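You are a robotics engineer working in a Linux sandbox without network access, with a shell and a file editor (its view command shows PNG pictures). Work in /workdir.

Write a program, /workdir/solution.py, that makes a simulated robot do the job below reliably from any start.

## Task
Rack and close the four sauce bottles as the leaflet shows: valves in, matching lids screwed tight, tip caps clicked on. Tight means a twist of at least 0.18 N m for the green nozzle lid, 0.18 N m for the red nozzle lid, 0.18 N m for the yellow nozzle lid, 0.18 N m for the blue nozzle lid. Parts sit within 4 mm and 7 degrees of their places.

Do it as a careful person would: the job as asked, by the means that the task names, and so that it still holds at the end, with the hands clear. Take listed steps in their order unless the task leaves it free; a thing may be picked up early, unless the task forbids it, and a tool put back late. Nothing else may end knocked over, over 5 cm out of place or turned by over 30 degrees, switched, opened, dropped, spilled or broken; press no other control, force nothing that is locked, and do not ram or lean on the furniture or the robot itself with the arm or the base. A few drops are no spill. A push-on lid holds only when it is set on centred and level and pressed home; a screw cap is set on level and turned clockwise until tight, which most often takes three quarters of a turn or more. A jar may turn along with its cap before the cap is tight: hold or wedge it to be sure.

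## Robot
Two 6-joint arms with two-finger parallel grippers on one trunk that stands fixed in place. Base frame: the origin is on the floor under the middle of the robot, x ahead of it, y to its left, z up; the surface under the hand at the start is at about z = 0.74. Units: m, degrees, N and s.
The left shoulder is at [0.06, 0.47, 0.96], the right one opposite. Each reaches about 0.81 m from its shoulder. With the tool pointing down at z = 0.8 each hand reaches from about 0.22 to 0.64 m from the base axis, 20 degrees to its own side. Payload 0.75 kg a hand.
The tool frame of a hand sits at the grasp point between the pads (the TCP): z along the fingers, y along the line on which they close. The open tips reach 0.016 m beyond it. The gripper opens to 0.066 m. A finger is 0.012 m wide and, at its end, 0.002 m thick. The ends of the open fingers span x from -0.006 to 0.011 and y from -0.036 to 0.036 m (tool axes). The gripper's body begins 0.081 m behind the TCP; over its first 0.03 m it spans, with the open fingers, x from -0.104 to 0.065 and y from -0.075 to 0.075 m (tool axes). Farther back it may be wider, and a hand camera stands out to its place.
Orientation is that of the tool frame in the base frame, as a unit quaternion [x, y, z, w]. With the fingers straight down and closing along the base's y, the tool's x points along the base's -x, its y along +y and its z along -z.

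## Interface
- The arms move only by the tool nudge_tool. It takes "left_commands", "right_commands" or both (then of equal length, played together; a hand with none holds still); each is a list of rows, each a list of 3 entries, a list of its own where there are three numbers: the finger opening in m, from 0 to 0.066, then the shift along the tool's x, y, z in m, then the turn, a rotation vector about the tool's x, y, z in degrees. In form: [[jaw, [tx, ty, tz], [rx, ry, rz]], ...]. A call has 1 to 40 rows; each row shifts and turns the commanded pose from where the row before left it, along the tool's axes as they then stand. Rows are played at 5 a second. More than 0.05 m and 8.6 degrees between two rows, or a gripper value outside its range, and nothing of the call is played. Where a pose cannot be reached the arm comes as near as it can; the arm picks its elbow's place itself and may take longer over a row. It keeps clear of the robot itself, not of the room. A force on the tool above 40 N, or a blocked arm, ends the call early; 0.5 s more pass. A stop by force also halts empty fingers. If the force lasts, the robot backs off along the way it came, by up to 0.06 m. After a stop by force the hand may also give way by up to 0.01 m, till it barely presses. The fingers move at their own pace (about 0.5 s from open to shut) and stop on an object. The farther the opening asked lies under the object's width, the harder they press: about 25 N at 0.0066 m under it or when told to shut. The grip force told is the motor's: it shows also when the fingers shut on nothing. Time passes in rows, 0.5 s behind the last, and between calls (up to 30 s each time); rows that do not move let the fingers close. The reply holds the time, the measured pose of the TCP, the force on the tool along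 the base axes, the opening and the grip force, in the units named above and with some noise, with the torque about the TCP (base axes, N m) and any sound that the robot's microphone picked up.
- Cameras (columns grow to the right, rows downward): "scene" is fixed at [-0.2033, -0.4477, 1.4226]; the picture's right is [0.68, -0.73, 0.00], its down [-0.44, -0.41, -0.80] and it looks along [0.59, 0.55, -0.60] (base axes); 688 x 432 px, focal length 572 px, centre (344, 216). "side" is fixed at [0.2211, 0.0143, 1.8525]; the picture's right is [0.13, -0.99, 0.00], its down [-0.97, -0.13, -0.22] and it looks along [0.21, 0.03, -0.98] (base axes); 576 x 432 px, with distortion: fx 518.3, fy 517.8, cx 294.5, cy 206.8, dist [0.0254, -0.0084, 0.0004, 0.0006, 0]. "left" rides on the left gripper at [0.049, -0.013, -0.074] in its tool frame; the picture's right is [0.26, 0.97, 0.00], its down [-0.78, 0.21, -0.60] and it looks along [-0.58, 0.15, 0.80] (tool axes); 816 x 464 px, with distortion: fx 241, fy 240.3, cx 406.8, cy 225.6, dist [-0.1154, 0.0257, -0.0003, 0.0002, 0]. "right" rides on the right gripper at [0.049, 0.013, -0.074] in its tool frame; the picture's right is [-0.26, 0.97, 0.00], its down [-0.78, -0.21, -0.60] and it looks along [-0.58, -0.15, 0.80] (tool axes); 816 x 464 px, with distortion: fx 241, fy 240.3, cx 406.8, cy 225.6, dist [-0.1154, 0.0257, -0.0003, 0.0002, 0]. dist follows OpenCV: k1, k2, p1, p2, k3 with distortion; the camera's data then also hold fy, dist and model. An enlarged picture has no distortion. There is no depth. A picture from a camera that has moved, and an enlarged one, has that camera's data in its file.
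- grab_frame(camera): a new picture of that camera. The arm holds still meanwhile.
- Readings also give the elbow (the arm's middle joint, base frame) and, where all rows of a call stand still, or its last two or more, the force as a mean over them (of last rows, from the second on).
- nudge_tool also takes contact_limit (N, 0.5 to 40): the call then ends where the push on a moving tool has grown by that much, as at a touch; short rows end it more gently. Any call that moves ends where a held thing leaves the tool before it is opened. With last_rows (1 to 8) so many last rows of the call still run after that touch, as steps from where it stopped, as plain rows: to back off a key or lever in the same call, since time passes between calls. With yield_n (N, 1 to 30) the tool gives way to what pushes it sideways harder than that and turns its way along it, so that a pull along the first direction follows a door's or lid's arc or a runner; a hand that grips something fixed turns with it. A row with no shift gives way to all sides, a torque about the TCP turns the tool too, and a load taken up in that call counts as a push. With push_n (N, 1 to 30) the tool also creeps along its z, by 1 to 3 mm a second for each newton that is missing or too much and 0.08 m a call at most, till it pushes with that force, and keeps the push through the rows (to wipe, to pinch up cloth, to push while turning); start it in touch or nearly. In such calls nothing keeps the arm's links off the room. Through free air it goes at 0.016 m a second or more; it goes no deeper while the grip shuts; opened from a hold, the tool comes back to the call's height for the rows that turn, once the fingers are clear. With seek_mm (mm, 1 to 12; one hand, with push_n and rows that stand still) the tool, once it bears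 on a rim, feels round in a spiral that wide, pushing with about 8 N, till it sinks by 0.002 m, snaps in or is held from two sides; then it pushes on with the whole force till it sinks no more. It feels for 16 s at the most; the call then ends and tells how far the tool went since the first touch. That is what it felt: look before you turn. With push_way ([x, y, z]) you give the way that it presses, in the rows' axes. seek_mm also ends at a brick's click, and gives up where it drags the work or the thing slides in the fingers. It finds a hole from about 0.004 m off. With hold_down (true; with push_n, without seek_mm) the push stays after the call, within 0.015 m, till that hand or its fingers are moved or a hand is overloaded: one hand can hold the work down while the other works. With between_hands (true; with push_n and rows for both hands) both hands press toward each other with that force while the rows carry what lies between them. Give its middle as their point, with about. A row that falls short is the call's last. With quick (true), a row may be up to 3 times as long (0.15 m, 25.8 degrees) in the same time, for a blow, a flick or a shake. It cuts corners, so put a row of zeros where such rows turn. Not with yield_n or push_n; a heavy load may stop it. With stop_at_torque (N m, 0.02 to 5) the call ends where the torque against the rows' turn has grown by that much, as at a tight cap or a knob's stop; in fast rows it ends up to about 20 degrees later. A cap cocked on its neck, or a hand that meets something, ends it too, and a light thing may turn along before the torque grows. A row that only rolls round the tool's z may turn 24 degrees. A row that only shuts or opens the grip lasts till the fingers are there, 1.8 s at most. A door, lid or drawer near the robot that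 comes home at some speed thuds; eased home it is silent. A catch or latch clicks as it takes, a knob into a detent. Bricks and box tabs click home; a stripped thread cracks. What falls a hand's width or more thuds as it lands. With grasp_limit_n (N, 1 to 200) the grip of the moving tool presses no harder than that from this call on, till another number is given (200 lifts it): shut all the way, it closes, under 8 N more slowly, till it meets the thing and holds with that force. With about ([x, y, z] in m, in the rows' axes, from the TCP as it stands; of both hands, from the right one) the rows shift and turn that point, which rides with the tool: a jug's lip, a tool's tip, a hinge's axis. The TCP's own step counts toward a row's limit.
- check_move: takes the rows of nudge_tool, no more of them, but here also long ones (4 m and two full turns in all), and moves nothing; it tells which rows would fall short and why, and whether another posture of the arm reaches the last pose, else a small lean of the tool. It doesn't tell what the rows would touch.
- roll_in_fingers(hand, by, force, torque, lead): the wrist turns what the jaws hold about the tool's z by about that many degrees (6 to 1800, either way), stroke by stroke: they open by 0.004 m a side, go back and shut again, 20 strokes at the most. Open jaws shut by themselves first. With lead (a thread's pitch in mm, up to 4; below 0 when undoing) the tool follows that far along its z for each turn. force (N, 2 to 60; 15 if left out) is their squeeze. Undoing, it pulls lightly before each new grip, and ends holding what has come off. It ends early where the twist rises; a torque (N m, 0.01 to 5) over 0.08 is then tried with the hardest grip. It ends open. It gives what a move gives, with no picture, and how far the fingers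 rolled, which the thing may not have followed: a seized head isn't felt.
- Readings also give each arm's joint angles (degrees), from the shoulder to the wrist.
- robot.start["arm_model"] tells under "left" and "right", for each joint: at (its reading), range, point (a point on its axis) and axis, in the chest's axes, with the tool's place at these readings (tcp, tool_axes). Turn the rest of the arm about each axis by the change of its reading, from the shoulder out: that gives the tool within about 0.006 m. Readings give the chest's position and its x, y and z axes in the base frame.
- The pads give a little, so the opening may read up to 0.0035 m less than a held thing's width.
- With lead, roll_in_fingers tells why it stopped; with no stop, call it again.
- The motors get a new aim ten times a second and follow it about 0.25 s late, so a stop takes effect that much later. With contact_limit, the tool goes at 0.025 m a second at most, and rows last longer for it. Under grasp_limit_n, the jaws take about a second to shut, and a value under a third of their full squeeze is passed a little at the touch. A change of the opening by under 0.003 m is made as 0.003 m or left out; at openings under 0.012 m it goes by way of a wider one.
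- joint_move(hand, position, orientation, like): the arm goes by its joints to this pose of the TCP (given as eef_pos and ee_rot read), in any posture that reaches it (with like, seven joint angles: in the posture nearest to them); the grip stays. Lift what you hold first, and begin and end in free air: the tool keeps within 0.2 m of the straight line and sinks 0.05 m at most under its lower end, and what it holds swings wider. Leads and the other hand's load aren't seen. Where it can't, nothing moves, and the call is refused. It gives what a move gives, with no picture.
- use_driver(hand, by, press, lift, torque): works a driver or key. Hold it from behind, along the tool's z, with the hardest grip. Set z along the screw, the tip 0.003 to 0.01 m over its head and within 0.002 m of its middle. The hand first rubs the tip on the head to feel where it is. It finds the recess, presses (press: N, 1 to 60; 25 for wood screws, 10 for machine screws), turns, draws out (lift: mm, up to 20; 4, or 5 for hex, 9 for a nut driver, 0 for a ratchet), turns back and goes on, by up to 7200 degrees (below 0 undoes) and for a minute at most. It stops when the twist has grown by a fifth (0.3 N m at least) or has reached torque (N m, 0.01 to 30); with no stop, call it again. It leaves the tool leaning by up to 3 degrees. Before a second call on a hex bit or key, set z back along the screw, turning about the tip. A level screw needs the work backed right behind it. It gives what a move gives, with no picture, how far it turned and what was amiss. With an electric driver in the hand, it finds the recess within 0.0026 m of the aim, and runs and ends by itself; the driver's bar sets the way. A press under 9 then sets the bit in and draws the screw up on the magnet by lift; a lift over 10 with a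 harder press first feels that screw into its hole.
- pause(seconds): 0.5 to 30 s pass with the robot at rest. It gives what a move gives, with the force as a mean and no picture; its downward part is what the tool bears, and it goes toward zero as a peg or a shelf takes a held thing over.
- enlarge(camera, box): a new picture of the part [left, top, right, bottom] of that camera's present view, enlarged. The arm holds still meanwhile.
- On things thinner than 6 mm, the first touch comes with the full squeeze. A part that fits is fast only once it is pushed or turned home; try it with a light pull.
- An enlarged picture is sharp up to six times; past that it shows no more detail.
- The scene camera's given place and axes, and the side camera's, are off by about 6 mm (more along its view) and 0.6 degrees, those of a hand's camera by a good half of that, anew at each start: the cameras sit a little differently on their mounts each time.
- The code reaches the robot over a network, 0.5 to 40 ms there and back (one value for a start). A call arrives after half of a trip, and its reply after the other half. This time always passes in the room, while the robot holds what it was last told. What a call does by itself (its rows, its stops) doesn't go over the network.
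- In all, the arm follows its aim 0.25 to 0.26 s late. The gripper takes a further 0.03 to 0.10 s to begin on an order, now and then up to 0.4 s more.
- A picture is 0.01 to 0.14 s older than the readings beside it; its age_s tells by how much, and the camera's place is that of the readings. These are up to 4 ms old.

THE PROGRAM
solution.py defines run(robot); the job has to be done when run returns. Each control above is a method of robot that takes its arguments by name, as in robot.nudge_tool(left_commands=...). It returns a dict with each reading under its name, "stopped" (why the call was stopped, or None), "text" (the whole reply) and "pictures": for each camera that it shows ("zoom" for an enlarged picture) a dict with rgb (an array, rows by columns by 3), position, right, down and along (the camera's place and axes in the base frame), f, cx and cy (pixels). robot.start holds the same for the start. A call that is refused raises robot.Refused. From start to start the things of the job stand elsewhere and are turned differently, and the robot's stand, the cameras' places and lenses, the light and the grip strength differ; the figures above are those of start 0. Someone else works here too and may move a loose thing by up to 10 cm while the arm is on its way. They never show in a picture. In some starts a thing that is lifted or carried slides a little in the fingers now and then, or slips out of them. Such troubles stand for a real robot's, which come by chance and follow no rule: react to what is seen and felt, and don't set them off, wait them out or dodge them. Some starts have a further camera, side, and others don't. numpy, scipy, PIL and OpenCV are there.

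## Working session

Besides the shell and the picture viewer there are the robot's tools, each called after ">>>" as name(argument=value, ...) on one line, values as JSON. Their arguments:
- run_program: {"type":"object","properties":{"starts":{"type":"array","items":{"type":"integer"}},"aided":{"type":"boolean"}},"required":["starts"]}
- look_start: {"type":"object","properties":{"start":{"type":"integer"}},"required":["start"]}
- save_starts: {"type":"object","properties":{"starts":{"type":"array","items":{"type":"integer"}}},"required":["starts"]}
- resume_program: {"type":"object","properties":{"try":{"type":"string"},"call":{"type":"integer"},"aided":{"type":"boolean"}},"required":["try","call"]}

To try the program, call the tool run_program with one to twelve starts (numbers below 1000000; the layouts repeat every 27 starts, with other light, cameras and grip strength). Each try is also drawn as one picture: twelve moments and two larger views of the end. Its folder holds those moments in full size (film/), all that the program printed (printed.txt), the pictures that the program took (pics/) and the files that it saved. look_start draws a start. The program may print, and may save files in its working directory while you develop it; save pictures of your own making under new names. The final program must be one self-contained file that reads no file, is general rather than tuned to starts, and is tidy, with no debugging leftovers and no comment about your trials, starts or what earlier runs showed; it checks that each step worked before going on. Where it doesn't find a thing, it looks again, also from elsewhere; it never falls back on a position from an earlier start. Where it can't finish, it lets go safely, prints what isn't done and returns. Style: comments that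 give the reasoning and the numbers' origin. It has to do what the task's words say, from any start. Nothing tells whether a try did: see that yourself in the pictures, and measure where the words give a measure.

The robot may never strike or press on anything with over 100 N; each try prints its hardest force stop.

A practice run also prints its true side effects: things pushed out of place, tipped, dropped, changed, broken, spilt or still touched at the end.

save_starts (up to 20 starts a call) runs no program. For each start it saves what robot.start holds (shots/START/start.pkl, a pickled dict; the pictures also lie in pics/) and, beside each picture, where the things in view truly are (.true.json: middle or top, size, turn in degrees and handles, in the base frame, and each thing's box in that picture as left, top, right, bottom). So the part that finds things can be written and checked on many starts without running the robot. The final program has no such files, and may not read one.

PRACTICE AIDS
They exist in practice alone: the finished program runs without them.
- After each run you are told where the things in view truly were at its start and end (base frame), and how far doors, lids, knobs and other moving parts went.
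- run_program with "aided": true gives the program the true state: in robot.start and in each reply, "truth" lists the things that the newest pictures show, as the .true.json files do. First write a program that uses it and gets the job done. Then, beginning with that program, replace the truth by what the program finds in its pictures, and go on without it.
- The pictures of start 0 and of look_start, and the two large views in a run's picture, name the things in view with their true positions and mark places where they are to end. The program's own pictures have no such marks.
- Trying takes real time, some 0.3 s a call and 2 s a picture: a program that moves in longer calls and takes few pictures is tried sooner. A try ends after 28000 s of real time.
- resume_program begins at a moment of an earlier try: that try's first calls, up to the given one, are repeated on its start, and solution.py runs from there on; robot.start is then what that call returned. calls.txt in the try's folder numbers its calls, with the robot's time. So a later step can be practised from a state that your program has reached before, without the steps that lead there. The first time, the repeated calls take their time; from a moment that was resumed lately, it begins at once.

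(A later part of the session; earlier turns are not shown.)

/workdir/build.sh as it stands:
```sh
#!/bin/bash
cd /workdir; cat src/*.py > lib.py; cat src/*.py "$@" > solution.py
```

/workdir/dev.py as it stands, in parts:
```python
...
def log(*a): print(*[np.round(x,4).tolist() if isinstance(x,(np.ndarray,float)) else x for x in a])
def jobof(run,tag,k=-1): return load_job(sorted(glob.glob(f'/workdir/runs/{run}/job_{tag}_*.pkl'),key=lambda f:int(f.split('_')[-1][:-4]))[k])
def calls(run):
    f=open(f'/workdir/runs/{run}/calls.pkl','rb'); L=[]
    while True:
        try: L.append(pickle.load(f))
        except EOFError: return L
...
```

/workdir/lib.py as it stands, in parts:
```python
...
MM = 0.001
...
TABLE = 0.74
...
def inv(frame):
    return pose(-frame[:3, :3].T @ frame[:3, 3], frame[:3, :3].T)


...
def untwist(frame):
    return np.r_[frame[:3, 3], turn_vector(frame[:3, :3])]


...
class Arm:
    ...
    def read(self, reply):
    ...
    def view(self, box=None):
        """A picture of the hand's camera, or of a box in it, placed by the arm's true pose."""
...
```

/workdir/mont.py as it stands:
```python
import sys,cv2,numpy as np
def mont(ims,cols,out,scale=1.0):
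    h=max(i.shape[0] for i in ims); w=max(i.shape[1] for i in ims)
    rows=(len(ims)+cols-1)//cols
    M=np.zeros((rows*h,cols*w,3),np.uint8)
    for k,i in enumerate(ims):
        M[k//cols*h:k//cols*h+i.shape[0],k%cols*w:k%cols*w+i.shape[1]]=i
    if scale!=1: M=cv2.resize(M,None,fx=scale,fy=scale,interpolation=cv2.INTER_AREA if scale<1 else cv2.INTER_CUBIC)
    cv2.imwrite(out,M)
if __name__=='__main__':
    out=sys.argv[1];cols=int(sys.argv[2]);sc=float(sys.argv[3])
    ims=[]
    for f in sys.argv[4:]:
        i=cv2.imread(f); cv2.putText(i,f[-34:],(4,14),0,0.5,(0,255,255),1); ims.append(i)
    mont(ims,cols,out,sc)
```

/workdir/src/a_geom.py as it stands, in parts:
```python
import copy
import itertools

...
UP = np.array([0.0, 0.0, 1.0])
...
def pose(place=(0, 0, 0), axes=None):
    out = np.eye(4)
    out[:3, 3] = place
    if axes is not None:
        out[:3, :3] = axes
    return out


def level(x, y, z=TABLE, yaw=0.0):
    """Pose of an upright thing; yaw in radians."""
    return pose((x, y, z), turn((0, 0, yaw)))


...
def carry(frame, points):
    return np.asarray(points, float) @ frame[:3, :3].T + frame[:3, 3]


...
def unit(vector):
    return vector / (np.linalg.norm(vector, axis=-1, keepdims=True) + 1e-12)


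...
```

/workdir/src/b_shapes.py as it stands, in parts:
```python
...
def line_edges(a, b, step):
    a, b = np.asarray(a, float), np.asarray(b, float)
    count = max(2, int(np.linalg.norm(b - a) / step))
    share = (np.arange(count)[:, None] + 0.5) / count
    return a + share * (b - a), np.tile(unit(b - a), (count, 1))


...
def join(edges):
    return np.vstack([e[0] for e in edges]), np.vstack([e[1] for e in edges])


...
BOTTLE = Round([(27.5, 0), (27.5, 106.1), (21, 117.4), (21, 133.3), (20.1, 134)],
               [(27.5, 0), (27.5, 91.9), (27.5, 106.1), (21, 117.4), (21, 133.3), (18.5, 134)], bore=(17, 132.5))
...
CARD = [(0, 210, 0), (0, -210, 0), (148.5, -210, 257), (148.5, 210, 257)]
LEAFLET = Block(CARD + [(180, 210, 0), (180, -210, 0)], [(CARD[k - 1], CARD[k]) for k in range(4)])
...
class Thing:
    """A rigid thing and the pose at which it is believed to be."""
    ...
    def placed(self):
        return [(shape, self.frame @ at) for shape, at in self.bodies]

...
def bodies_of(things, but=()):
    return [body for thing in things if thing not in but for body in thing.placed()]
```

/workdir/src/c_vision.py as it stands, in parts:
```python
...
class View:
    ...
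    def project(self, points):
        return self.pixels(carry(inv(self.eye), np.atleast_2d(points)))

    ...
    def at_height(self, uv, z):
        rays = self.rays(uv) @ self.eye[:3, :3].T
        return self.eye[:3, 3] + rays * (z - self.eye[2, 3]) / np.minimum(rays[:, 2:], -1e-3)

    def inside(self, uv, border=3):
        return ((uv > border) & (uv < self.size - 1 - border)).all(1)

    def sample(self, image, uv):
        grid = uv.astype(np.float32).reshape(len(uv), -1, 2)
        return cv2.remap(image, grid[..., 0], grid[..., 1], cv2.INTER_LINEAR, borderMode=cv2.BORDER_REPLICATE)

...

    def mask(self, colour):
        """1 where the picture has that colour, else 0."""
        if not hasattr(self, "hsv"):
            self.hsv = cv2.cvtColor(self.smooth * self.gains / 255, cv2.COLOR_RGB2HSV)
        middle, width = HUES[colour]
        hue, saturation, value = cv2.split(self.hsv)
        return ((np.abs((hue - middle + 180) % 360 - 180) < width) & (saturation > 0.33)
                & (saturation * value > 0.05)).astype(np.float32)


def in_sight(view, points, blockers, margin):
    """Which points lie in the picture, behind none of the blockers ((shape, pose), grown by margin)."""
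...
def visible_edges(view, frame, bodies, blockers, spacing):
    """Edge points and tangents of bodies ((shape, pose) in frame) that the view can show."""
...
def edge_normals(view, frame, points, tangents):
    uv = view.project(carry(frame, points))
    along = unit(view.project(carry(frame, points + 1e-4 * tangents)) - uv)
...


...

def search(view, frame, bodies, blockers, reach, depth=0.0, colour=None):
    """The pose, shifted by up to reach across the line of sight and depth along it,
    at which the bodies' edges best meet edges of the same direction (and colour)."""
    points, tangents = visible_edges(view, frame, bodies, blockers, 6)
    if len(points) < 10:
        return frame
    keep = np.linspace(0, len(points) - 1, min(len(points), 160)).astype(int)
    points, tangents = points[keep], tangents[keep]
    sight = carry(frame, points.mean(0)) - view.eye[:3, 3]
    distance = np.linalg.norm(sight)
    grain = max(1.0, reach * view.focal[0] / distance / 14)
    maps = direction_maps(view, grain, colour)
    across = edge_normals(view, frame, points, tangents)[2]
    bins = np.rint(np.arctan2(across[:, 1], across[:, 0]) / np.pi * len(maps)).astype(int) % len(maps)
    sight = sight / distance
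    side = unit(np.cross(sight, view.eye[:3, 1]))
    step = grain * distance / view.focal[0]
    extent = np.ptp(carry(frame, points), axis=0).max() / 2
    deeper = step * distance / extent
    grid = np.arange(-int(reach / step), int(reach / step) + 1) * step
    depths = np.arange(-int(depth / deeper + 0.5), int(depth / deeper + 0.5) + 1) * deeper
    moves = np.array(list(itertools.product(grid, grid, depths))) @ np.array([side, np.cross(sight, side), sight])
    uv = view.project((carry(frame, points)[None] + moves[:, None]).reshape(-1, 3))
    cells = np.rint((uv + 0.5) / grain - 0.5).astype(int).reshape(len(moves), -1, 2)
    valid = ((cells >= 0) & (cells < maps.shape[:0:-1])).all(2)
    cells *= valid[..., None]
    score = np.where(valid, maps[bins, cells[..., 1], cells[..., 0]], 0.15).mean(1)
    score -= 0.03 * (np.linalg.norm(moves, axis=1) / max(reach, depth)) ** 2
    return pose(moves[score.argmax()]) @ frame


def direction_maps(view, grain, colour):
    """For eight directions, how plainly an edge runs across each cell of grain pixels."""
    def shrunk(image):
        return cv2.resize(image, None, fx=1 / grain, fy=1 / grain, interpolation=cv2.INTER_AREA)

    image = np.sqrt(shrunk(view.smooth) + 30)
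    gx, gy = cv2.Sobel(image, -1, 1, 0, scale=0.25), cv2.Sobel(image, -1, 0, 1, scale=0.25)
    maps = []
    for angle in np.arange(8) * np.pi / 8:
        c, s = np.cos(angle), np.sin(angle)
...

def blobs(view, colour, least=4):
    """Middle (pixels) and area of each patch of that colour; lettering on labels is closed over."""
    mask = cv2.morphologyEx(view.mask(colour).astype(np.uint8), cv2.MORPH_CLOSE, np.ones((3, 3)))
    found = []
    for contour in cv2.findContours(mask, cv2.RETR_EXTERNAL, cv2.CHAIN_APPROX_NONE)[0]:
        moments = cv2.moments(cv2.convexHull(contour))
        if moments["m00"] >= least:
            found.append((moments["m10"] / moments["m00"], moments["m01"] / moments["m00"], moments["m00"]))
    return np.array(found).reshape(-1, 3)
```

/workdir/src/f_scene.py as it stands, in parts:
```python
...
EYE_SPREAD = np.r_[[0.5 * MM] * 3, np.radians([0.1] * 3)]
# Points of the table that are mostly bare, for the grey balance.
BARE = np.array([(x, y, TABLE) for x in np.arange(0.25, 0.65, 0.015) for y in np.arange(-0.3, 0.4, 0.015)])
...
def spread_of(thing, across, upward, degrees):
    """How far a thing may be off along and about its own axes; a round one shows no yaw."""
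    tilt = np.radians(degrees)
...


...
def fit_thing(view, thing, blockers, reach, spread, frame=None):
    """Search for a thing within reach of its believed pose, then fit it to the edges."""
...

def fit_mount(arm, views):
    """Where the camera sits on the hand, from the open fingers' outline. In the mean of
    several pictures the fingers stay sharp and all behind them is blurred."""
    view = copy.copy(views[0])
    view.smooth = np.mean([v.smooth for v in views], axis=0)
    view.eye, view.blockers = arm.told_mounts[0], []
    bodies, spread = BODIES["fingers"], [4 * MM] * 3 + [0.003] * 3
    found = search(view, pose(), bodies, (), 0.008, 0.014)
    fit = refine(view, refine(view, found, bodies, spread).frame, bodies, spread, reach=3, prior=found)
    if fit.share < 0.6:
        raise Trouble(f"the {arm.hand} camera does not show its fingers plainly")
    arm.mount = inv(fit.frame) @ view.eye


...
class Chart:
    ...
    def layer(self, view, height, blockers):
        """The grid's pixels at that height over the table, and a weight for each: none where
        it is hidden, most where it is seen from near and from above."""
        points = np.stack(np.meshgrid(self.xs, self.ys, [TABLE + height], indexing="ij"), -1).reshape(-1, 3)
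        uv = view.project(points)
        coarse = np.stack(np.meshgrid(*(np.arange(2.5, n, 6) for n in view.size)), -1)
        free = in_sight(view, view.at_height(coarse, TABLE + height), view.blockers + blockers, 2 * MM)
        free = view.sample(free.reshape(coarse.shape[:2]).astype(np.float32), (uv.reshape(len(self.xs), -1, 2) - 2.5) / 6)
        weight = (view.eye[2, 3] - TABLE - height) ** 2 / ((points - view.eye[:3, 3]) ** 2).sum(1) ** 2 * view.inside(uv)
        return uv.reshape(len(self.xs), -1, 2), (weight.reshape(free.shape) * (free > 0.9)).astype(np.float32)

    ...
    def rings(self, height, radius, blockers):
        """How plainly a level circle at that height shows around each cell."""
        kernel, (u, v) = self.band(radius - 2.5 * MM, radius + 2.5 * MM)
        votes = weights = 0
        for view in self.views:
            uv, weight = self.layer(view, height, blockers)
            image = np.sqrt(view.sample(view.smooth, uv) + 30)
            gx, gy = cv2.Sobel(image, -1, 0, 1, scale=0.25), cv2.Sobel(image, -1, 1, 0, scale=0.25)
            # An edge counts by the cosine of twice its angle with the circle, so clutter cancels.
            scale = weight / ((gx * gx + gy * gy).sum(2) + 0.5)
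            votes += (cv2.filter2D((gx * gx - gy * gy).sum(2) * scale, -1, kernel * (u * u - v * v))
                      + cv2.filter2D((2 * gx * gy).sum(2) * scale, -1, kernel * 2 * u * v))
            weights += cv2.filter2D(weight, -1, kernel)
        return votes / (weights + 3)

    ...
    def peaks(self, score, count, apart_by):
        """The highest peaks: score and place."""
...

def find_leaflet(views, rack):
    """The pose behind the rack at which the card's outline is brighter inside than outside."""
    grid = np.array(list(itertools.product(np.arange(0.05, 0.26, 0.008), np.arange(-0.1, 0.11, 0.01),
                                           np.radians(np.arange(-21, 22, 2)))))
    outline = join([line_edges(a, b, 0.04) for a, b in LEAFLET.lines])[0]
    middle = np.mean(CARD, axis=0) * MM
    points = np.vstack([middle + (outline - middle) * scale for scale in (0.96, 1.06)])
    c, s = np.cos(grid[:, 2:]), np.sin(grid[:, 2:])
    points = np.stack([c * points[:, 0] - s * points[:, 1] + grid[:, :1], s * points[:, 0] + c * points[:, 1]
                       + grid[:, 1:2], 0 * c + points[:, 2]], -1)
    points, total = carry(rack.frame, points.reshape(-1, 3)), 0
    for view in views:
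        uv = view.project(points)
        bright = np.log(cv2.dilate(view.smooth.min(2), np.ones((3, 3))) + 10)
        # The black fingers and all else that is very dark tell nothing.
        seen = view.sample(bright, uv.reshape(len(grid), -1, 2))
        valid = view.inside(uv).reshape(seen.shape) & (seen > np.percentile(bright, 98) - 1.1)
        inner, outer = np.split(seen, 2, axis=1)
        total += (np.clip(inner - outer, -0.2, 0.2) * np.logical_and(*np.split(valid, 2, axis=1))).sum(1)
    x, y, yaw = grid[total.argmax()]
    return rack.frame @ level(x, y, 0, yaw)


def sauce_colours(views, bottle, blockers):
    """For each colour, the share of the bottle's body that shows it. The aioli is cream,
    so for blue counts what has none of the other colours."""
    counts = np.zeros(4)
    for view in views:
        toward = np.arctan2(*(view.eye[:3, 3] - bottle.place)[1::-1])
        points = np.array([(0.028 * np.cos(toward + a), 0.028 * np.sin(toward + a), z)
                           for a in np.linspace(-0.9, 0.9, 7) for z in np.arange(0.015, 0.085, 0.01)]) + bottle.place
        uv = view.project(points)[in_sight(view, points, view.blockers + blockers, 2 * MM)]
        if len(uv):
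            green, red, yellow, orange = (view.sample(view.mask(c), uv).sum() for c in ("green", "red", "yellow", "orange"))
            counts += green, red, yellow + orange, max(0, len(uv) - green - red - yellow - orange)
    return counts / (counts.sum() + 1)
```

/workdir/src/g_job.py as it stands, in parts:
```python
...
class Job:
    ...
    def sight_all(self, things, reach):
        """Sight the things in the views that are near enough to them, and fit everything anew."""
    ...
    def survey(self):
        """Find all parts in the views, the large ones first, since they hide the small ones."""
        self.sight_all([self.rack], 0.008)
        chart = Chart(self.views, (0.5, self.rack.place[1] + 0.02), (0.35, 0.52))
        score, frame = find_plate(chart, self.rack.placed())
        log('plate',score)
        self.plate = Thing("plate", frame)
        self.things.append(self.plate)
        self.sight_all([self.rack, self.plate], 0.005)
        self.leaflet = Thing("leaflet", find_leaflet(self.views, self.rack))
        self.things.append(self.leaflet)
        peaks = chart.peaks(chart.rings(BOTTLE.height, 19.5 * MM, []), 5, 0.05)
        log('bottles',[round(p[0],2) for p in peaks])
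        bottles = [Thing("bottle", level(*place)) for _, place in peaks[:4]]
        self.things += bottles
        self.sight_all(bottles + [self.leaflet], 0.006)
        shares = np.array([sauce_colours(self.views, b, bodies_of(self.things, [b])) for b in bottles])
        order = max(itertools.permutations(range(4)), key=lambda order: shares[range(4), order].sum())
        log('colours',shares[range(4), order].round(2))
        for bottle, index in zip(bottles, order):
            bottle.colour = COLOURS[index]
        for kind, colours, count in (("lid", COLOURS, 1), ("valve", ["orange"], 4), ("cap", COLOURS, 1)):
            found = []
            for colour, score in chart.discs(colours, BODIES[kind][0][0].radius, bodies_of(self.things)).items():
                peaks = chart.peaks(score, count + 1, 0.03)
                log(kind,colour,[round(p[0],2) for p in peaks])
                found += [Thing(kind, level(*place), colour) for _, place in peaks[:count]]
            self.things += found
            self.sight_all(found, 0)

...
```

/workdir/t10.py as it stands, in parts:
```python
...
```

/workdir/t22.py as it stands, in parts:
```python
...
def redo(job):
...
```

View /workdir/v/a0.png

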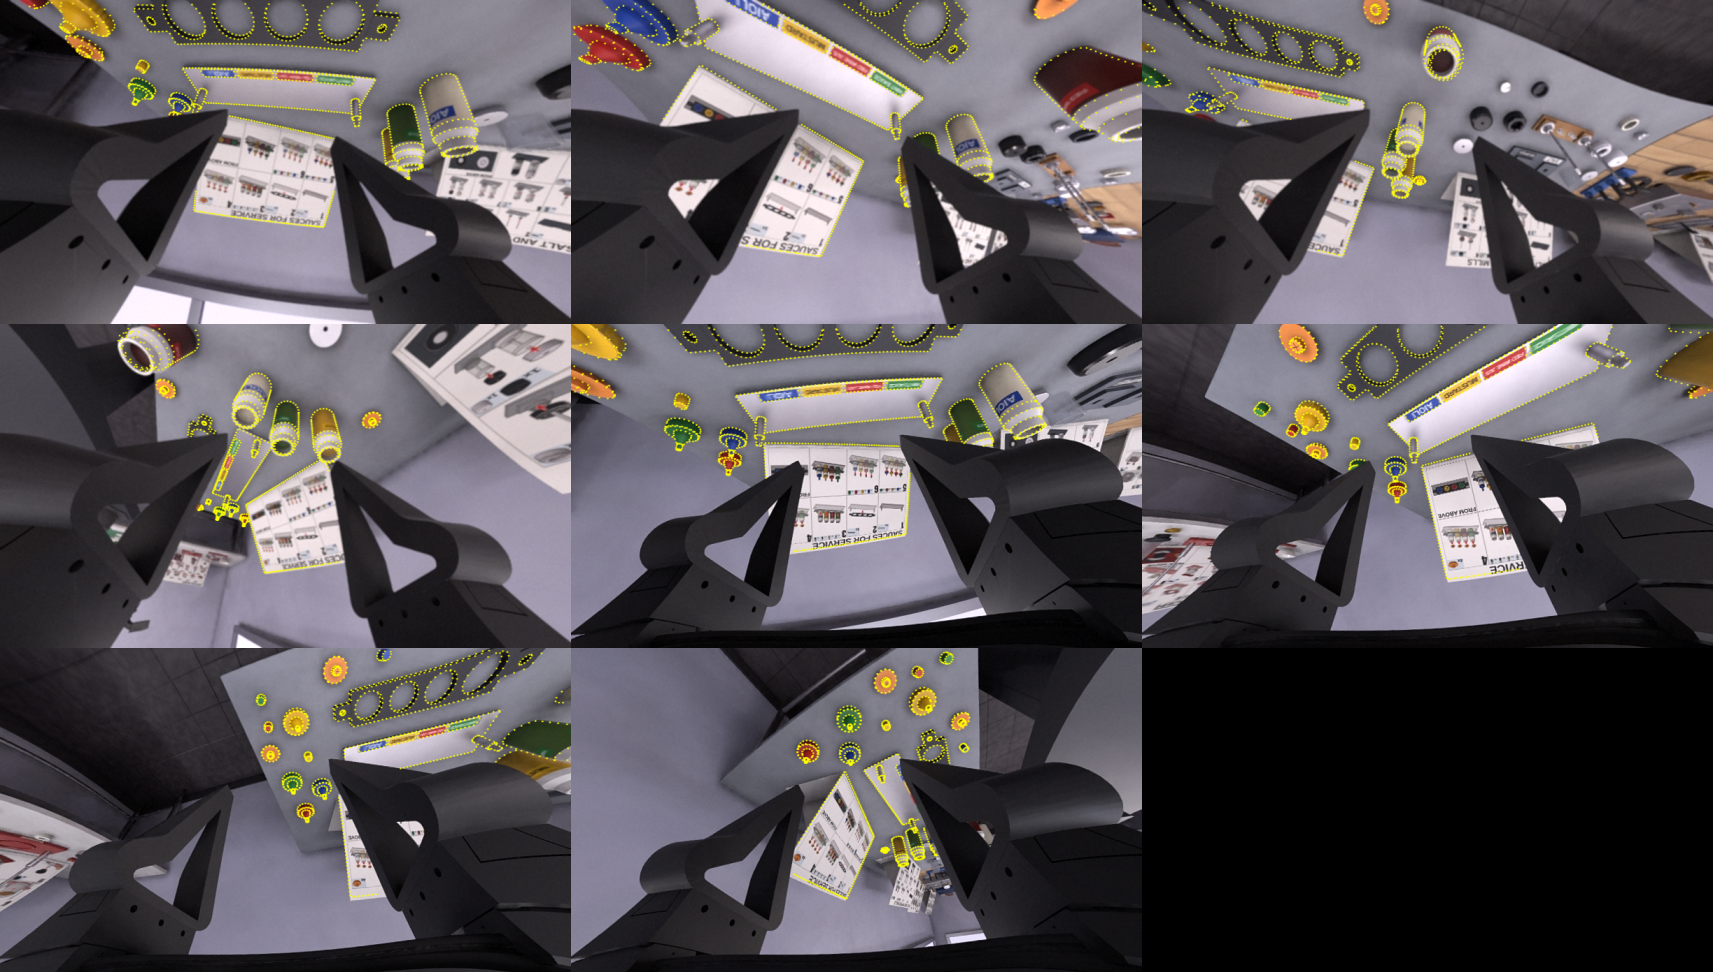

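```bash
cd /workdir; python3 - <<'E'
s=open('src/f_scene.py').read()
s=s.replace("free = in_sight(view, view.at_height(coarse, TABLE + height), view.blockers + blockers, 2 * MM)","free = in_sight(view, view.at_height(coarse, TABLE + max(height - 0.01, 0)), view.blockers + blockers, 2 * MM)")
open('src/f_scene.py','w').write(s)
s=open('src/g_job.py').read()
s=s.replace("chart.rings(BOTTLE.height, 19.5 * MM, [])","chart.rings(BOTTLE.height, 19.5 * MM, self.leaflet.placed())")
open('src/g_job.py','w').write(s)
E
./build.sh; cat > t23.py <<'E'
from t22 import *
import cProfile,pstats
for run in ('012_start0','012_start1','012_start16'):
    s=int(run.split('start')[1]); job=jobof(run,'look'); redo(job)
    if s==0:
        pr=cProfile.Profile(); pr.enable()
    job.survey()
    if s==0:
        pr.disable(); pstats.Stats(pr).sort_stats('cumtime').print_stats(16)
    for b in job.things:
        if b.kind!='bottle': continue
        C=[]
        for v in job.views:
            toward = np.arctan2(*(v.eye[:3, 3] - b.place)[1::-1])
            P = np.array([(0.028 * np.cos(toward + a), 0.028 * np.sin(toward + a), z) for a in np.linspace(-0.9, 0.9, 7) for z in np.arange(0.015, 0.085, 0.01)]) + b.place
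            uv=v.project(P)[in_sight(v,P,v.blockers+bodies_of(job.things,[b]),2e-3)]
            v.mask('red')
            if len(uv): C.append(v.sample(v.hsv,uv)[:,0])
        C=np.vstack(C); C[:,0]=(C[:,0]+60)%360-60; print(b.colour,np.percentile(C,[15,50,85],axis=0).T.round(2).tolist())
    R=[np.r_[untwist(inv(t.frame)@v.eye@f.frame)*np.repeat([1000,57.3],3),f.share] for v,t,f in job.sightings if t.kind=='leaflet']; print(np.array(R).round(1))
    job.robot=None
    with open(f'/tmp/job{s}.pkl','wb') as f: _P=globals().get('_P') or __import__('dev')._P; _P(f,object()).dump(job)
E
python3 t23.py 2>&1 | cut -c1-170 | grep -v '^$' | grep -v '^lid\|^valve\|^plate'
```

```text
bottles [0.74, 0.73, 0.68, 0.65, 0.51]
colours [0.15, 0.71, 1.0, 1.0]
cap green [0.9, 0.0]
cap red [0.88, 0.02]
cap yellow [0.83, 0.0]
cap blue [0.91, 0.0]
         7109359 function calls in 27.533 seconds
   Ordered by: cumulative time
   List reduced from 298 to 16 due to restriction <16>
   ncalls  tottime  percall  cumtime  percall filename:lineno(function)
        1    0.002    0.002   27.533   27.533 /workdir/lib.py:1226(survey)
        6    0.002    0.000   21.257    3.543 /workdir/lib.py:1217(sight_all)
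      220    0.008    0.000   20.318    0.092 /workdir/lib.py:1203(sight)
      220    0.114    0.001   20.301    0.092 /workdir/lib.py:993(fit_thing)
       93    0.101    0.001   13.916    0.150 /workdir/lib.py:487(search)
       82    4.344    0.053   13.193    0.161 /workdir/lib.py:518(direction_maps)
   297265    8.920    0.000    8.920    0.000 {method 'reduce' of 'numpy.ufunc' objects}
      440    0.274    0.001    6.271    0.014 /workdir/lib.py:453(refine)
     1174    0.054    0.000    3.690    0.003 /workdir/lib.py:408(visible_edges)
    18097    0.042    0.000    3.175    0.000 /workdir/lib.py:352(project)
     3276    0.268    0.000    2.904    0.001 /workdir/lib.py:393(in_sight)
    18097    2.050    0.000    2.677    0.000 /workdir/lib.py:342(pixels)
        3    0.003    0.001    2.257    0.752 /workdir/lib.py:1099(discs)
       80    0.098    0.001    2.206    0.028 /workdir/lib.py:1066(layer)
        1    0.037    0.037    1.809    1.809 /workdir/lib.py:1134(find_leaflet)
green [[88.12, 90.71, 107.58], [0.25, 0.45, 0.5], [0.17, 0.21, 0.28]]
red [[1.01, 2.56, 7.3], [0.21, 0.43, 0.61], [0.16, 0.19, 0.36]]
blue [[39.62, 42.37, 228.86], [0.13, 0.19, 0.2], [0.34, 0.45, 0.58]]
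yellow [[38.38, 39.55, 40.76], [0.6, 0.71, 0.76], [0.3, 0.38, 0.48]]
[[-4.4 -2.4  6.6 -0.1  0.6 -0.2  1. ]
 [ 4.9 -0.5 -1.  -0.2 -1.6 -0.2  0.9]
 [-2.3 -0.1  5.6  0.9  0.4  0.9  1. ]
 [ 5.  -5.  -0.9  1.8  0.4  2.3  0.9]
 [-1.3  0.9  6.1  0.6  1.   0.4  1. ]
 [-0.9  3.4  6.9 -1.6  0.8 -1.7  0.9]
 [-3.8  2.1  7.2 -1.2  1.  -1.9  1. ]
 [ 4.6  1.6  0.5  0.5 -0.1  0.3  1. ]
 [ 1.2  0.6  4.5 -0.5 -0.8 -0.5  1. ]
 [ 1.5 -2.8  7.6 -0.6  0.6 -0.4  1. ]]
bottles [0.78, 0.73, 0.6, 0.59, 0.55]
colours [0.44, 0.17, 1.0, 0.99]
cap green [0.89, 0.04]
cap red [0.92, 0.01]
cap yellow [0.89, 0.03]
cap blue [0.94, 0.0]
red [[-4.09, 2.97, 40.7], [0.07, 0.28, 0.56], [0.15, 0.26, 0.65]]
green [[85.74, 89.15, 107.2], [0.3, 0.48, 0.54], [0.22, 0.28, 0.34]]
yellow [[38.79, 39.81, 41.44], [0.66, 0.74, 0.78], [0.37, 0.47, 0.56]]
blue [[35.98, 39.13, 57.4], [0.11, 0.19, 0.22], [0.31, 0.43, 0.52]]
[[-0.2  2.   2.9 -1.4 -0.1 -1.6  0.9]
 [-1.9  1.3  3.9 -1.1  0.4 -1.5  0.9]
 [-4.6 -0.3  8.5  0.9  0.5  1.2  1. ]
 [-2.3 -0.9  3.1 -0.2  1.1  0.   0.9]
 [ 1.7 -0.4  2.1 -1.8 -0.7 -1.7  0.9]
 [ 0.8 -1.4 -0.3 -0.2  0.  -0.   1. ]
 [-1.7 -2.6  4.3 -1.2 -0.1 -0.6  0.9]
 [-4.   0.5  4.8 -1.2  0.8 -1.5  0.9]
 [-1.5  7.6  5.3 -1.8  0.6 -1.2  0.8]
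 [-0.1 -0.5  4.2 -0.5 -0.8 -0.2  1. ]
 [ 1.1 -0.3  1.  -0.   0.4  0.3  1. ]
 [-2.  -4.1  8.8 -0.4  0.3  0.1  1. ]]
bottles [0.78, 0.72, 0.69, 0.66, 0.48]
colours [0.6, 1.0, 0.16, 1.0]
cap green [0.89, 0.0]
cap red [0.93, 0.02]
cap yellow [0.82, 0.14]
cap blue [0.9, 0.01]
red [[-1.34, 2.1, 14.69], [0.2, 0.4, 0.59], [0.18, 0.24, 0.36]]
blue [[37.06, 39.97, 169.14], [0.15, 0.21, 0.24], [0.37, 0.47, 0.57]]
green [[86.58, 91.98, 112.84], [0.26, 0.42, 0.5], [0.2, 0.23, 0.31]]
yellow [[38.76, 40.17, 41.93], [0.62, 0.72, 0.78], [0.39, 0.46, 0.55]]
[[  1.5   3.4   3.6  -1.4  -0.5  -1.3   0.9]
 [ -0.3   3.5   4.1  -1.2   0.3  -1.8   1. ]
 [-11.   -3.2  15.8   3.6   1.1   3.6   0.9]
 [ -0.1  -0.4   4.7  -0.1   0.9   0.1   0.9]
 [  2.5  -1.    2.   -0.3  -0.3  -0.    0.9]
 [  4.1  -2.5  -0.9  -1.5  -1.3  -1.3   0.9]
 [  1.1  -2.2   1.7   0.2  -1.3   0.2   1. ]
 [  3.5  -0.6  -0.2   0.6   0.4   1.2   1. ]
 [ -0.5   2.1   2.8  -0.8   0.   -0.9   1. ]
 [ -2.3  -3.    5.5  -0.5   0.6  -0.2   1. ]]
```

```bash
cd /workdir; python3 t10.py 2>&1 | head -40; python3 - <<'E'
from dev import *
L=calls('012_start0')
for c in L[3:12]:
    print(c[0],c[1],c[3]['text'][:900] if c[0] in (3,4,5) else '',list(c[3].keys()) if c[0]==3 else '')
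E
```

```text
006_start0 left 20
[[ -3.55  -3.87 192.88  -3.21 -79.71  -0.02]
 [  0.05  -0.75   1.12  -0.01   0.09  -0.01]
 [  0.46   0.69   1.33   0.19   1.88   0.04]
 [ -0.7   -2.69  -3.67  -0.39  -3.13  -0.07]
 [  0.9    0.42   2.82   0.55   2.69   0.11]]
006_start8 left 20
[[  4.59 -15.62 147.12   3.52  67.07   1.19]
 [ -0.12  -0.79  -0.62   0.05  -0.69   0.  ]
 [  0.37   0.59   2.19   0.17   1.92   0.04]
 [ -0.84  -2.18  -4.18  -0.33  -3.52  -0.09]
 [  0.5    0.14   3.38   0.34   2.33   0.09]]
006_start8 right 20
[[  1.42  -7.52 165.24  -0.96  75.51  -2.43]
 [  0.06  -0.67  -0.29   0.02  -0.86   0.01]
 [  0.7    0.62   1.92   0.23   1.7    0.04]
 [ -1.66  -2.37  -4.38  -0.42  -3.39  -0.06]
 [  1.67   0.29   3.16   0.46   2.08   0.08]]
006_start16 left 20
[[  0.12 -19.85 202.38   9.61  10.02  -1.12]
 [  0.09  -0.8    1.36   0.19  -0.59   0.01]
 [  0.53   0.88   2.05   0.2    2.3    0.04]
 [ -0.99  -2.38  -4.27  -0.41  -3.37  -0.09]
 [  1.15   1.44   3.99   0.45   3.48   0.08]]
006_start16 right 20
[[ 20.08   4.8  166.34   4.19 112.26  -2.55]
 [  0.16  -0.8   -0.61  -0.01  -0.43  -0.  ]
 [  0.78   0.77   1.9    0.17   1.9    0.05]
 [ -1.33  -2.18  -4.04  -0.3   -3.24  -0.1 ]
 [  1.4    1.52   2.87   0.4    2.56   0.08]]
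004_start0 right 64
[[  79.45   30.92  284.12    1.06 -235.61   -6.04]
 [   0.01   -0.17    0.87    0.      0.55   -0.03]
 [   0.26    0.88    0.59    0.06    0.79    0.06]
 [  -0.75   -2.28   -3.44   -0.13   -1.66   -0.09]
 [   0.71    2.02    3.07    0.14    1.66    0.11]]
3 nudge_tool clock: 5.1
left_eef_pos: [0.3591, 0.4203, 1.0912]
left_ee_rot: [0.086, 0.992, -0.009, 0.089]
left_contact_force: [0.7, -0.7, -4.6]
left_moment: [0.03, -0.17, 0.02]
left_width: 0.066
left_gripper_force: 0.0
left_joint angles: [9.3, -17.2, 0.0, 102.7, 0.2, 84.2, -0.7]
left_elbow: [0.0291, 0.4749, 1.2642]
right_eef_pos: [0.3601, -0.418, 1.0902]
right_ee_rot: [-0.088, 0.992, 0.009, 0.088]
right_contact_force: [6.5, 2.2, 4.3]
right_moment: [-0.1, 0.16, 0.0]
right_width: 0.066
right_gripper_force: 0.0
right_joint angles: [9.6, -16.8, 0.0, 102.5, 0.2, 84.2, -0.5]
right_elbow: [0.0311, -0.4749, 1.2642]
left joints allow a turn about the tool's z of: [170.0, -170.0]
right joints allow a turn about the tool's z of: [170.0, -170.0]
chest position: [-0.0, -0.0002, 0.9598]
chest axes: [[1.0, 0.0, 0.0], [0.0, 1.0, 0.0], [0.0, 0.0, 1.0]] ['stopped', 'text', 'clock', 'left_eef_pos', 'left_ee_rot', 'left_contact_force', 'left_moment', 'left_width', 'left_gripper_force', 'left_joint angles', 'left_elbow', 'right_eef_pos', 'right_ee_rot', 'right_contact_force', 'right_moment', 'right_width', 'right_gripper_force', 'right_joint angles', 'right_elbow', "left joints allow a turn about the tool's z of", "right joints allow a turn about the tool's z of", 'chest position', 'chest axes', 'pictures']
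4 nudge_tool clock: 7.9
left_eef_pos: [0.3392, 0.1192, 1.0519]
left_ee_rot: [0.128, 0.983, -0.017, 0.129]
left_contact_force: [-5.5, 7.2, -3.9]
left_moment: [-0.12, -0.03, -0.04]
left_width: 0.066
left_gripper_force: 0.0
left_joint angles: [55.8, 9.5, 0.0, 80.8, -10.0, 78.5, 42.0]
left_elbow: [0.121, 0.381, 1.246]
right_eef_pos: [0.3599, -0.4182, 1.09]
right_ee_rot: [-0.088, 0.992, 0.01, 0.088]
right_contact_force: [5.8, 1.0, 2.4]
right_moment: [-0.13, 0.19, -0.04]
right_width: 0.066
right_gripper_force: 0.1
right_joint angles: [9.6, -16.8, 0.0, 102.6, 0.2, 84.2, -0.5]
right_elbow: [0.0311, -0.4749, 1.2642]
left joints allow a turn about the tool's z of: [210.0, -130.0]
chest position: [-0.0, -0.0002, 0.9598]
chest axes: [[1.0, 0.0, 0.0], [0.0, 1.0, 0.0], [0.0, 0.0, 1.0]] 
5 grab_frame taken 
6 nudge_tool  
7 nudge_tool  
8 grab_frame  
9 nudge_tool  
10 grab_frame  
11 nudge_tool  
```

```bash
cd /workdir; python3 - <<'E'
s=open('src/c_vision.py').read()
a=s.index("def search("); b=s.index("def blobs(")
s=s[:a]+'''def search(view, frame, bodies, blockers, reach, depth=0.0, colour=None):
    """The pose, shifted by up to reach across the line of sight and depth along it,
    at which the bodies' edges best meet edges of the same direction (and colour)."""
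    points, tangents = visible_edges(view, frame, bodies, blockers, 6)
    if len(points) < 10:
        return frame
    keep = np.linspace(0, len(points) - 1, min(len(points), 160)).astype(int)
    across = edge_normals(view, frame, points[keep], tangents[keep])[2]
    points = carry(frame, points[keep])
    sight = points.mean(0) - view.eye[:3, 3]
    distance = np.linalg.norm(sight)
    grain = max(1.0, reach * view.focal[0] / distance / 14)
    side = unit(np.cross(sight, view.eye[:3, 1]))
    step = grain * distance / view.focal[0]
    deeper = 2 * step * distance / np.ptp(points, axis=0).max()
    grid = np.arange(-int(reach / step), int(reach / step) + 1) * step
    depths = np.arange(-int(depth / deeper + 0.5), int(depth / deeper + 0.5) + 1) * deeper
    moves = np.array(list(itertools.product(grid, grid, depths))) @ [side, np.cross(unit(sight), side), unit(sight)]
    uv = view.project((points[None] + moves[:, None]).reshape(-1, 3))
    uv = (uv.reshape(len(moves), -1, 2) + 0.5) / grain - 0.5

    def shrunk(image):
        return cv2.resize(image, None, fx=1 / grain, fy=1 / grain, interpolation=cv2.INTER_AREA)

    xx, xy, yy = (view.sample(t, uv) for t in edge_tensor(shrunk(view.smooth)))
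    u, v = across.T
    energy = np.maximum(xx * u * u + 2 * xy * u * v + yy * v * v, 0)
    clear = np.maximum(np.sqrt(energy) - np.sqrt(np.maximum(xx + yy - energy, 0)), 0)
    clear = clear / (clear + 0.6)
    if colour:
        clear *= 0.3 + 0.7 * view.sample(cv2.dilate(shrunk(view.mask(colour)), np.ones((3, 3))), uv)
    score = np.where(((uv > 0) & (uv < view.size / grain - 1)).all(2), clear, 0.15).mean(1)
    score -= 0.03 * (np.linalg.norm(moves, axis=1) / max(reach, depth)) ** 2
    return pose(moves[score.argmax()]) @ frame


def edge_tensor(image):
    """Products of the colour slopes along the columns and rows, summed over the colours."""
    image = cv2.sqrt(image + 30)
    gx, gy = cv2.Sobel(image, -1, 1, 0, scale=0.25), cv2.Sobel(image, -1, 0, 1, scale=0.25)
    return [cv2.transform(product, np.ones((1, 3))) for product in (gx * gx, gx * gy, gy * gy)]


'''+s[b:]
open('src/c_vision.py','w').write(s)

s=open('src/f_scene.py').read()
a=s.index("            image = np.sqrt(view.sample(view.smooth, uv) + 30)"); b=s.index("            weights += cv2.filter2D")
s=s[:a]+'''            yy, xy, xx = edge_tensor(view.sample(view.smooth, uv))
            # An edge counts by the cosine of twice its angle with the circle, so clutter cancels.
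            scale = weight / (xx + yy + 0.5)
            votes += (cv2.filter2D((xx - yy) * scale, -1, kernel * (u * u - v * v))
                      + cv2.filter2D(2 * xy * scale, -1, kernel * 2 * u * v))
'''+s[b:]
a=s.index("def find_leaflet")
s=s[:a]+'''def find_leaflet(views, rack):
    """The pose behind the rack at which the card's outline is brighter inside than outside."""
    outline = join([line_edges(a, b, 0.04) for a, b in LEAFLET.lines])[0]
    middle = np.mean(CARD, axis=0) * MM
    best = np.array([0.15, 0, 0])
    for steps, count, band in (((0.011, 0.013, 0.04), 9, 0.07), ((0.003, 0.003, 0.012), 5, 0.025)):
        grid = best + np.array(list(itertools.product(range(-count, count + 1), repeat=3))) * steps
        points = np.vstack([middle + (outline - middle) * scale for scale in (1 - band, 1 + band)])
        turns = Rotation.from_rotvec(grid[:, 2:] * UP).as_matrix()
        points = carry(rack.frame, (points @ turns.transpose(0, 2, 1) + (grid * [1, 1, 0])[:, None]).reshape(-1, 3))
        total = 0
        for view in views:
            uv = view.project(points)
            # The dilation wipes out the print; the black fingers and all else that is dark tell nothing.
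            bright = np.log(cv2.dilate(view.smooth.min(2), np.ones((3, 3))) + 10)
            seen = view.sample(bright, uv.reshape(len(grid), -1, 2))
            valid = view.inside(uv).reshape(seen.shape) & (seen > np.percentile(bright, 98) - 1.1)
            inner, outer = np.split(seen, 2, axis=1)
            total += (np.clip(inner - outer, -0.2, 0.2) * np.logical_and(*np.split(valid, 2, axis=1))).sum(1)
        best = grid[total.argmax()]
    return rack.frame @ level(best[0], best[1], 0, best[2])


def sauce_misses(views, bottle, blockers):
    """How far the tint of a bottle's body is from that of each sauce."""
    seen = [np.zeros((1, 3))]
    for view in views:
        toward = np.arctan2(*(view.eye[:3, 3] - bottle.place)[1::-1])
        points = np.array([(0.028 * np.cos(toward + a), 0.028 * np.sin(toward + a), z)
                           for a in np.linspace(-0.9, 0.9, 7) for z in np.arange(0.015, 0.085, 0.01)]) + bottle.place
        uv = view.project(points)[in_sight(view, points, view.blockers + blockers, 2 * MM)]
        if len(uv):
            seen.append(view.sample(view.hsv, uv)[:, 0])
    hue, saturation, _ = np.vstack(seen).T
    tint = saturation * np.exp(1j * np.radians(hue))
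    return np.abs(np.median(tint.real) + 1j * np.median(tint.imag) - SAUCES[:, 1] * np.exp(1j * np.radians(SAUCES[:, 0])))
'''
s=s.replace('''# Points of the table that''','''# Hue and saturation of the sauces through the bottles' walls: mint, red wine jus, mustard, aioli.
SAUCES = np.array([(92, 0.44), (2, 0.42), (40, 0.72), (40, 0.18)])
# Points of the table that''')
open('src/f_scene.py','w').write(s)

s=open('src/c_vision.py').read()
s=s.replace('''    def mask(self, colour):
        """1 where the picture has that colour, else 0."""
        if not hasattr(self, "hsv"):
            self.hsv = cv2.cvtColor(self.smooth * self.gains / 255, cv2.COLOR_RGB2HSV)
''','''    @functools.cached_property
    def hsv(self):
        return cv2.cvtColor(self.smooth * self.gains / 255, cv2.COLOR_RGB2HSV)

    def mask(self, colour):
        """1 where the picture has that colour, else 0."""
''')
open('src/c_vision.py','w').write(s)

s=open('src/g_job.py').read()
a=s.index("        self.leaflet = Thing("); b=s.index("        for bottle, index in zip")
s=s[:a]+'''        self.leaflet = Thing("leaflet", find_leaflet(self.views, self.rack))
        self.things.append(self.leaflet)
        bottles = []
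        for score, place in chart.peaks(chart.rings(BOTTLE.height, 19.5 * MM, self.leaflet.placed()), 8, 0.05):
            bottle = Thing("bottle", level(*place))
            share = evidence(self.views, bottle, bodies_of(self.things))
            log('bottle',round(score,2),round(share,2),place[:2])
            if len(bottles) < 4 and share > 0.55:
                bottles.append(bottle)
                self.things.append(bottle)
        self.sight_all(bottles, 0.004)
        misses = np.array([sauce_misses(self.views, b, bodies_of(self.things, [b])) for b in bottles])
        order = min(itertools.permutations(range(4)), key=lambda order: misses[range(4), order].sum())
        log('colours',misses[range(4), order].round(2))
'''+s[b:]
s=s.replace("log(kind,colour,[round(p[0],2) for p in peaks])","log(kind,colour,[(round(p[0],2),round(evidence(self.views,Thing(kind,level(*p[1]),colour),bodies_of(self.things)),2)) for p in peaks])")
open('src/g_job.py','w').write(s)
s=open('src/f_scene.py').read()
s=s.replace('''def fit_mount(''','''def evidence(views, thing, blockers):
    """The share of a thing's edges that the three views which see it best do show."""
    counts = [len(visible_edges(view, thing.frame, thing.bodies, blockers, 3)[0]) for view in views]
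    fits = [fit_thing(views[k], thing, blockers, 0, spread_of(thing, 2 * MM, 2 * MM, 0.5)) for k in np.argsort(counts)[-3:]]
    return float(np.mean([fit.share for fit in fits if fit.count] or [0]))


def fit_mount(''')
open('src/f_scene.py','w').write(s)
E
sed -i 's/^import itertools/import functools\nimport itertools/' src/a_geom.py; ./build.sh; python3 t22.py 012_start0 012_start1 012_start16
```

```text
12
plate 0.6266
bottle 0.73 0.53 [0.5825, 0.3187]
bottle 0.73 0.5 [0.3375, 0.3512]
bottle 0.68 0.55 [0.5025, 0.3412]
bottle 0.65 0.44 [0.6675, 0.3537]
bottle 0.51 0.27 [0.3825, 0.4937]
bottle 0.41 0.23 [0.54, -0.2563]
bottle 0.36 0.21 [0.3925, 0.4387]
bottle 0.35 0.22 [0.365, -0.2338]Traceback (most recent call last):
  File "/workdir/t22.py", line 21, in <module>
    s=int(run.split('start')[1]); job=jobof(run,'look'); t0=time.time(); redo(job); print(len(job.sightings)); job.survey()
                                                                                                               ~~~~~~~~~~^^
  File "/workdir/lib.py", line 1251, in survey
    order = min(itertools.permutations(range(4)), key=lambda order: misses[range(4), order].sum())
  File "/workdir/lib.py", line 1251, in <lambda>
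    order = min(itertools.permutations(range(4)), key=lambda order: misses[range(4), order].sum())
                                                                    ~~~~~~^^^^^^^^^^^^^^^^^
IndexError: index 1 is out of bounds for axis 0 with size 1
```

```bash
cd /workdir; sed -i 's/fit_thing(views\[k\], thing, blockers, 0, spread_of(thing, 2 \* MM, 2 \* MM, 0.5))/fit_thing(views[k], thing, blockers, 3 * MM, spread_of(thing, 2 * MM, 2 * MM, 0.5))/' src/f_scene.py; sed -i 's/if len(bottles) < 4 and share > 0.55:/if len(bottles) < 4 and score + share > 0.95:/' src/g_job.py; ./build.sh; python3 t22.py 012_start0 012_start1 012_start16 | cut -c1-150
```

```text
12
plate 0.6266
bottle 0.73 0.53 [0.5825, 0.3187]
bottle 0.73 0.5 [0.3375, 0.3512]
bottle 0.68 0.55 [0.5025, 0.3412]
bottle 0.65 0.53 [0.6675, 0.3537]
bottle 0.51 0.27 [0.3825, 0.4937]
bottle 0.41 0.23 [0.54, -0.2563]
bottle 0.36 0.21 [0.3925, 0.4387]
bottle 0.35 0.23 [0.365, -0.2338]
colours [0.01, 0.01, 0.01, 0.01]
lid green [(0.86, 0.65), (0.25, 0.24)]
lid red [(0.72, 0.74), (0.33, 0.22)]
lid yellow [(0.84, 0.75), (0.38, 0.22)]
lid blue [(0.84, 0.81), (0.28, 0.24)]
valve orange [(0.95, 0.54), (0.92, 0.63), (0.91, 0.56), (0.75, 0.38), (0.0, 0.29)]
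cap green [(0.89, 0.86), (0.0, 0.18)]
cap red [(0.89, 0.8), (0.02, 0.46)]
cap yellow [(0.83, 0.91), (0.04, 0.0)]
cap blue [(0.91, 0.9), (0.0, 0.3)]
012_start0 gauge [ 0. 11.] 1.4 rms 1.7 max 4.3 red bottle n=16 113 t 15.3
[-1.33 -0.29  0.1   1.36  2.45 -0.73  0.    0.04  0.06  0.1   0.2   0.  ] [-0.0007  0.0016  0.0026  0.0031 -0.0018  0.0058]
[ 0.62 -0.61  0.27  1.8  -3.71 -3.24  0.    0.03  0.03  0.02 -0.05 -0.  ] [ 0.0007 -0.0016  0.0023 -0.0056  0.0052  0.0027]
13
plate 0.6162
bottle 0.78 0.65 [0.2375, 0.1034]
bottle 0.73 0.6 [0.49, 0.3659]
bottle 0.6 0.61 [0.6175, 0.3359]
bottle 0.59 0.49 [0.2375, 0.4334]
bottle 0.55 0.32 [0.305, 0.4934]
bottle 0.4 0.21 [0.3875, 0.3559]
bottle 0.4 0.24 [0.3175, 0.4409]
bottle 0.37 0.22 [0.395, -0.3266]
colours [0.19, 0.04, 0.02, 0.0]
lid green [(0.71, 0.69), (0.2, 0.22)]
lid red [(0.84, 0.81), (0.31, 0.25)]
lid yellow [(0.77, 0.75), (0.31, 0.21)]
lid blue [(0.85, 0.8), (0.27, 0.18)]
valve orange [(0.95, 0.69), (0.93, 0.62), (0.91, 0.54), (0.88, 0.73), (0.01, 0.14)]
cap green [(0.88, 0.86), (0.04, 0.31)]
cap red [(0.91, 0.86), (0.01, 0.17)]
cap yellow [(0.89, 0.94), (0.03, 0.27)]
cap blue [(0.94, 0.97), (0.0, 0.29)]
012_start1 gauge [3. 2.] 0.0 rms 0.8 max 1.5 valve n=16 119 t 15.3
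[ 0.46  0.02  0.09 -2.37 -0.66  0.44  0.    0.01 -0.06  0.07  0.62  0.  ] [ 0.0012 -0.0009  0.0039  0.0044  0.0104 -0.002 ]
[-0.25 -0.43 -0.22  1.2  -1.08  1.49  0.    0.   -0.06 -0.01  0.    0.  ] [-0.0012  0.0009  0.0009 -0.0028  0.0103 -0.0011]
13
plate 0.6562
bottle 0.79 0.54 [0.395, 0.0876]
bottle 0.73 0.63 [0.56, 0.3226]
bottle 0.69 0.76 [0.405, 0.3526]
bottle 0.67 0.7 [0.685, 0.2051]
bottle 0.48 0.2 [0.3675, -0.2874]
bottle 0.46 0.3 [0.44, 0.4326]
bottle 0.41 0.28 [0.45, 0.3751]
bottle 0.37 0.17 [0.3925, -0.3399]
colours [0.03, 0.02, 0.02, 0.01]
lid green [(0.85, 0.73), (0.25, 0.21)]
lid red [(0.81, 0.76), (0.3, 0.22)]
lid yellow [(0.86, 0.64), (0.39, 0.26)]
lid blue [(0.86, 0.74), (0.28, 0.25)]
valve orange [(0.94, 0.66), (0.91, 0.61), (0.91, 0.43), (0.88, 0.54), (0.0, 0.26)]
cap green [(0.89, 0.78), (0.0, 0.23)]
cap red [(0.93, 0.77), (0.02, 0.32)]
cap yellow [(0.82, 0.44), (0.0, 0.37)]
cap blue [(0.91, 0.43), (0.0, 0.0)]
012_start16 gauge [-1. -4.] -0.1 rms 1.0 max 1.6 red lid n=16 112 t 16.8
[-0.9  -0.18 -0.28  4.25  0.34  2.02  0.   -0.01  0.    0.12  0.05 -0.  ] [-0.      0.001   0.0012  0.0016  0.0055  0.0039]
[ 0.46 -0.26  0.13 -2.25  0.74  1.8   0.    0.02 -0.12 -0.12  0.24  0.  ] [ 0.     -0.001   0.0035 -0.0009  0.0108  0.002 ]
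```

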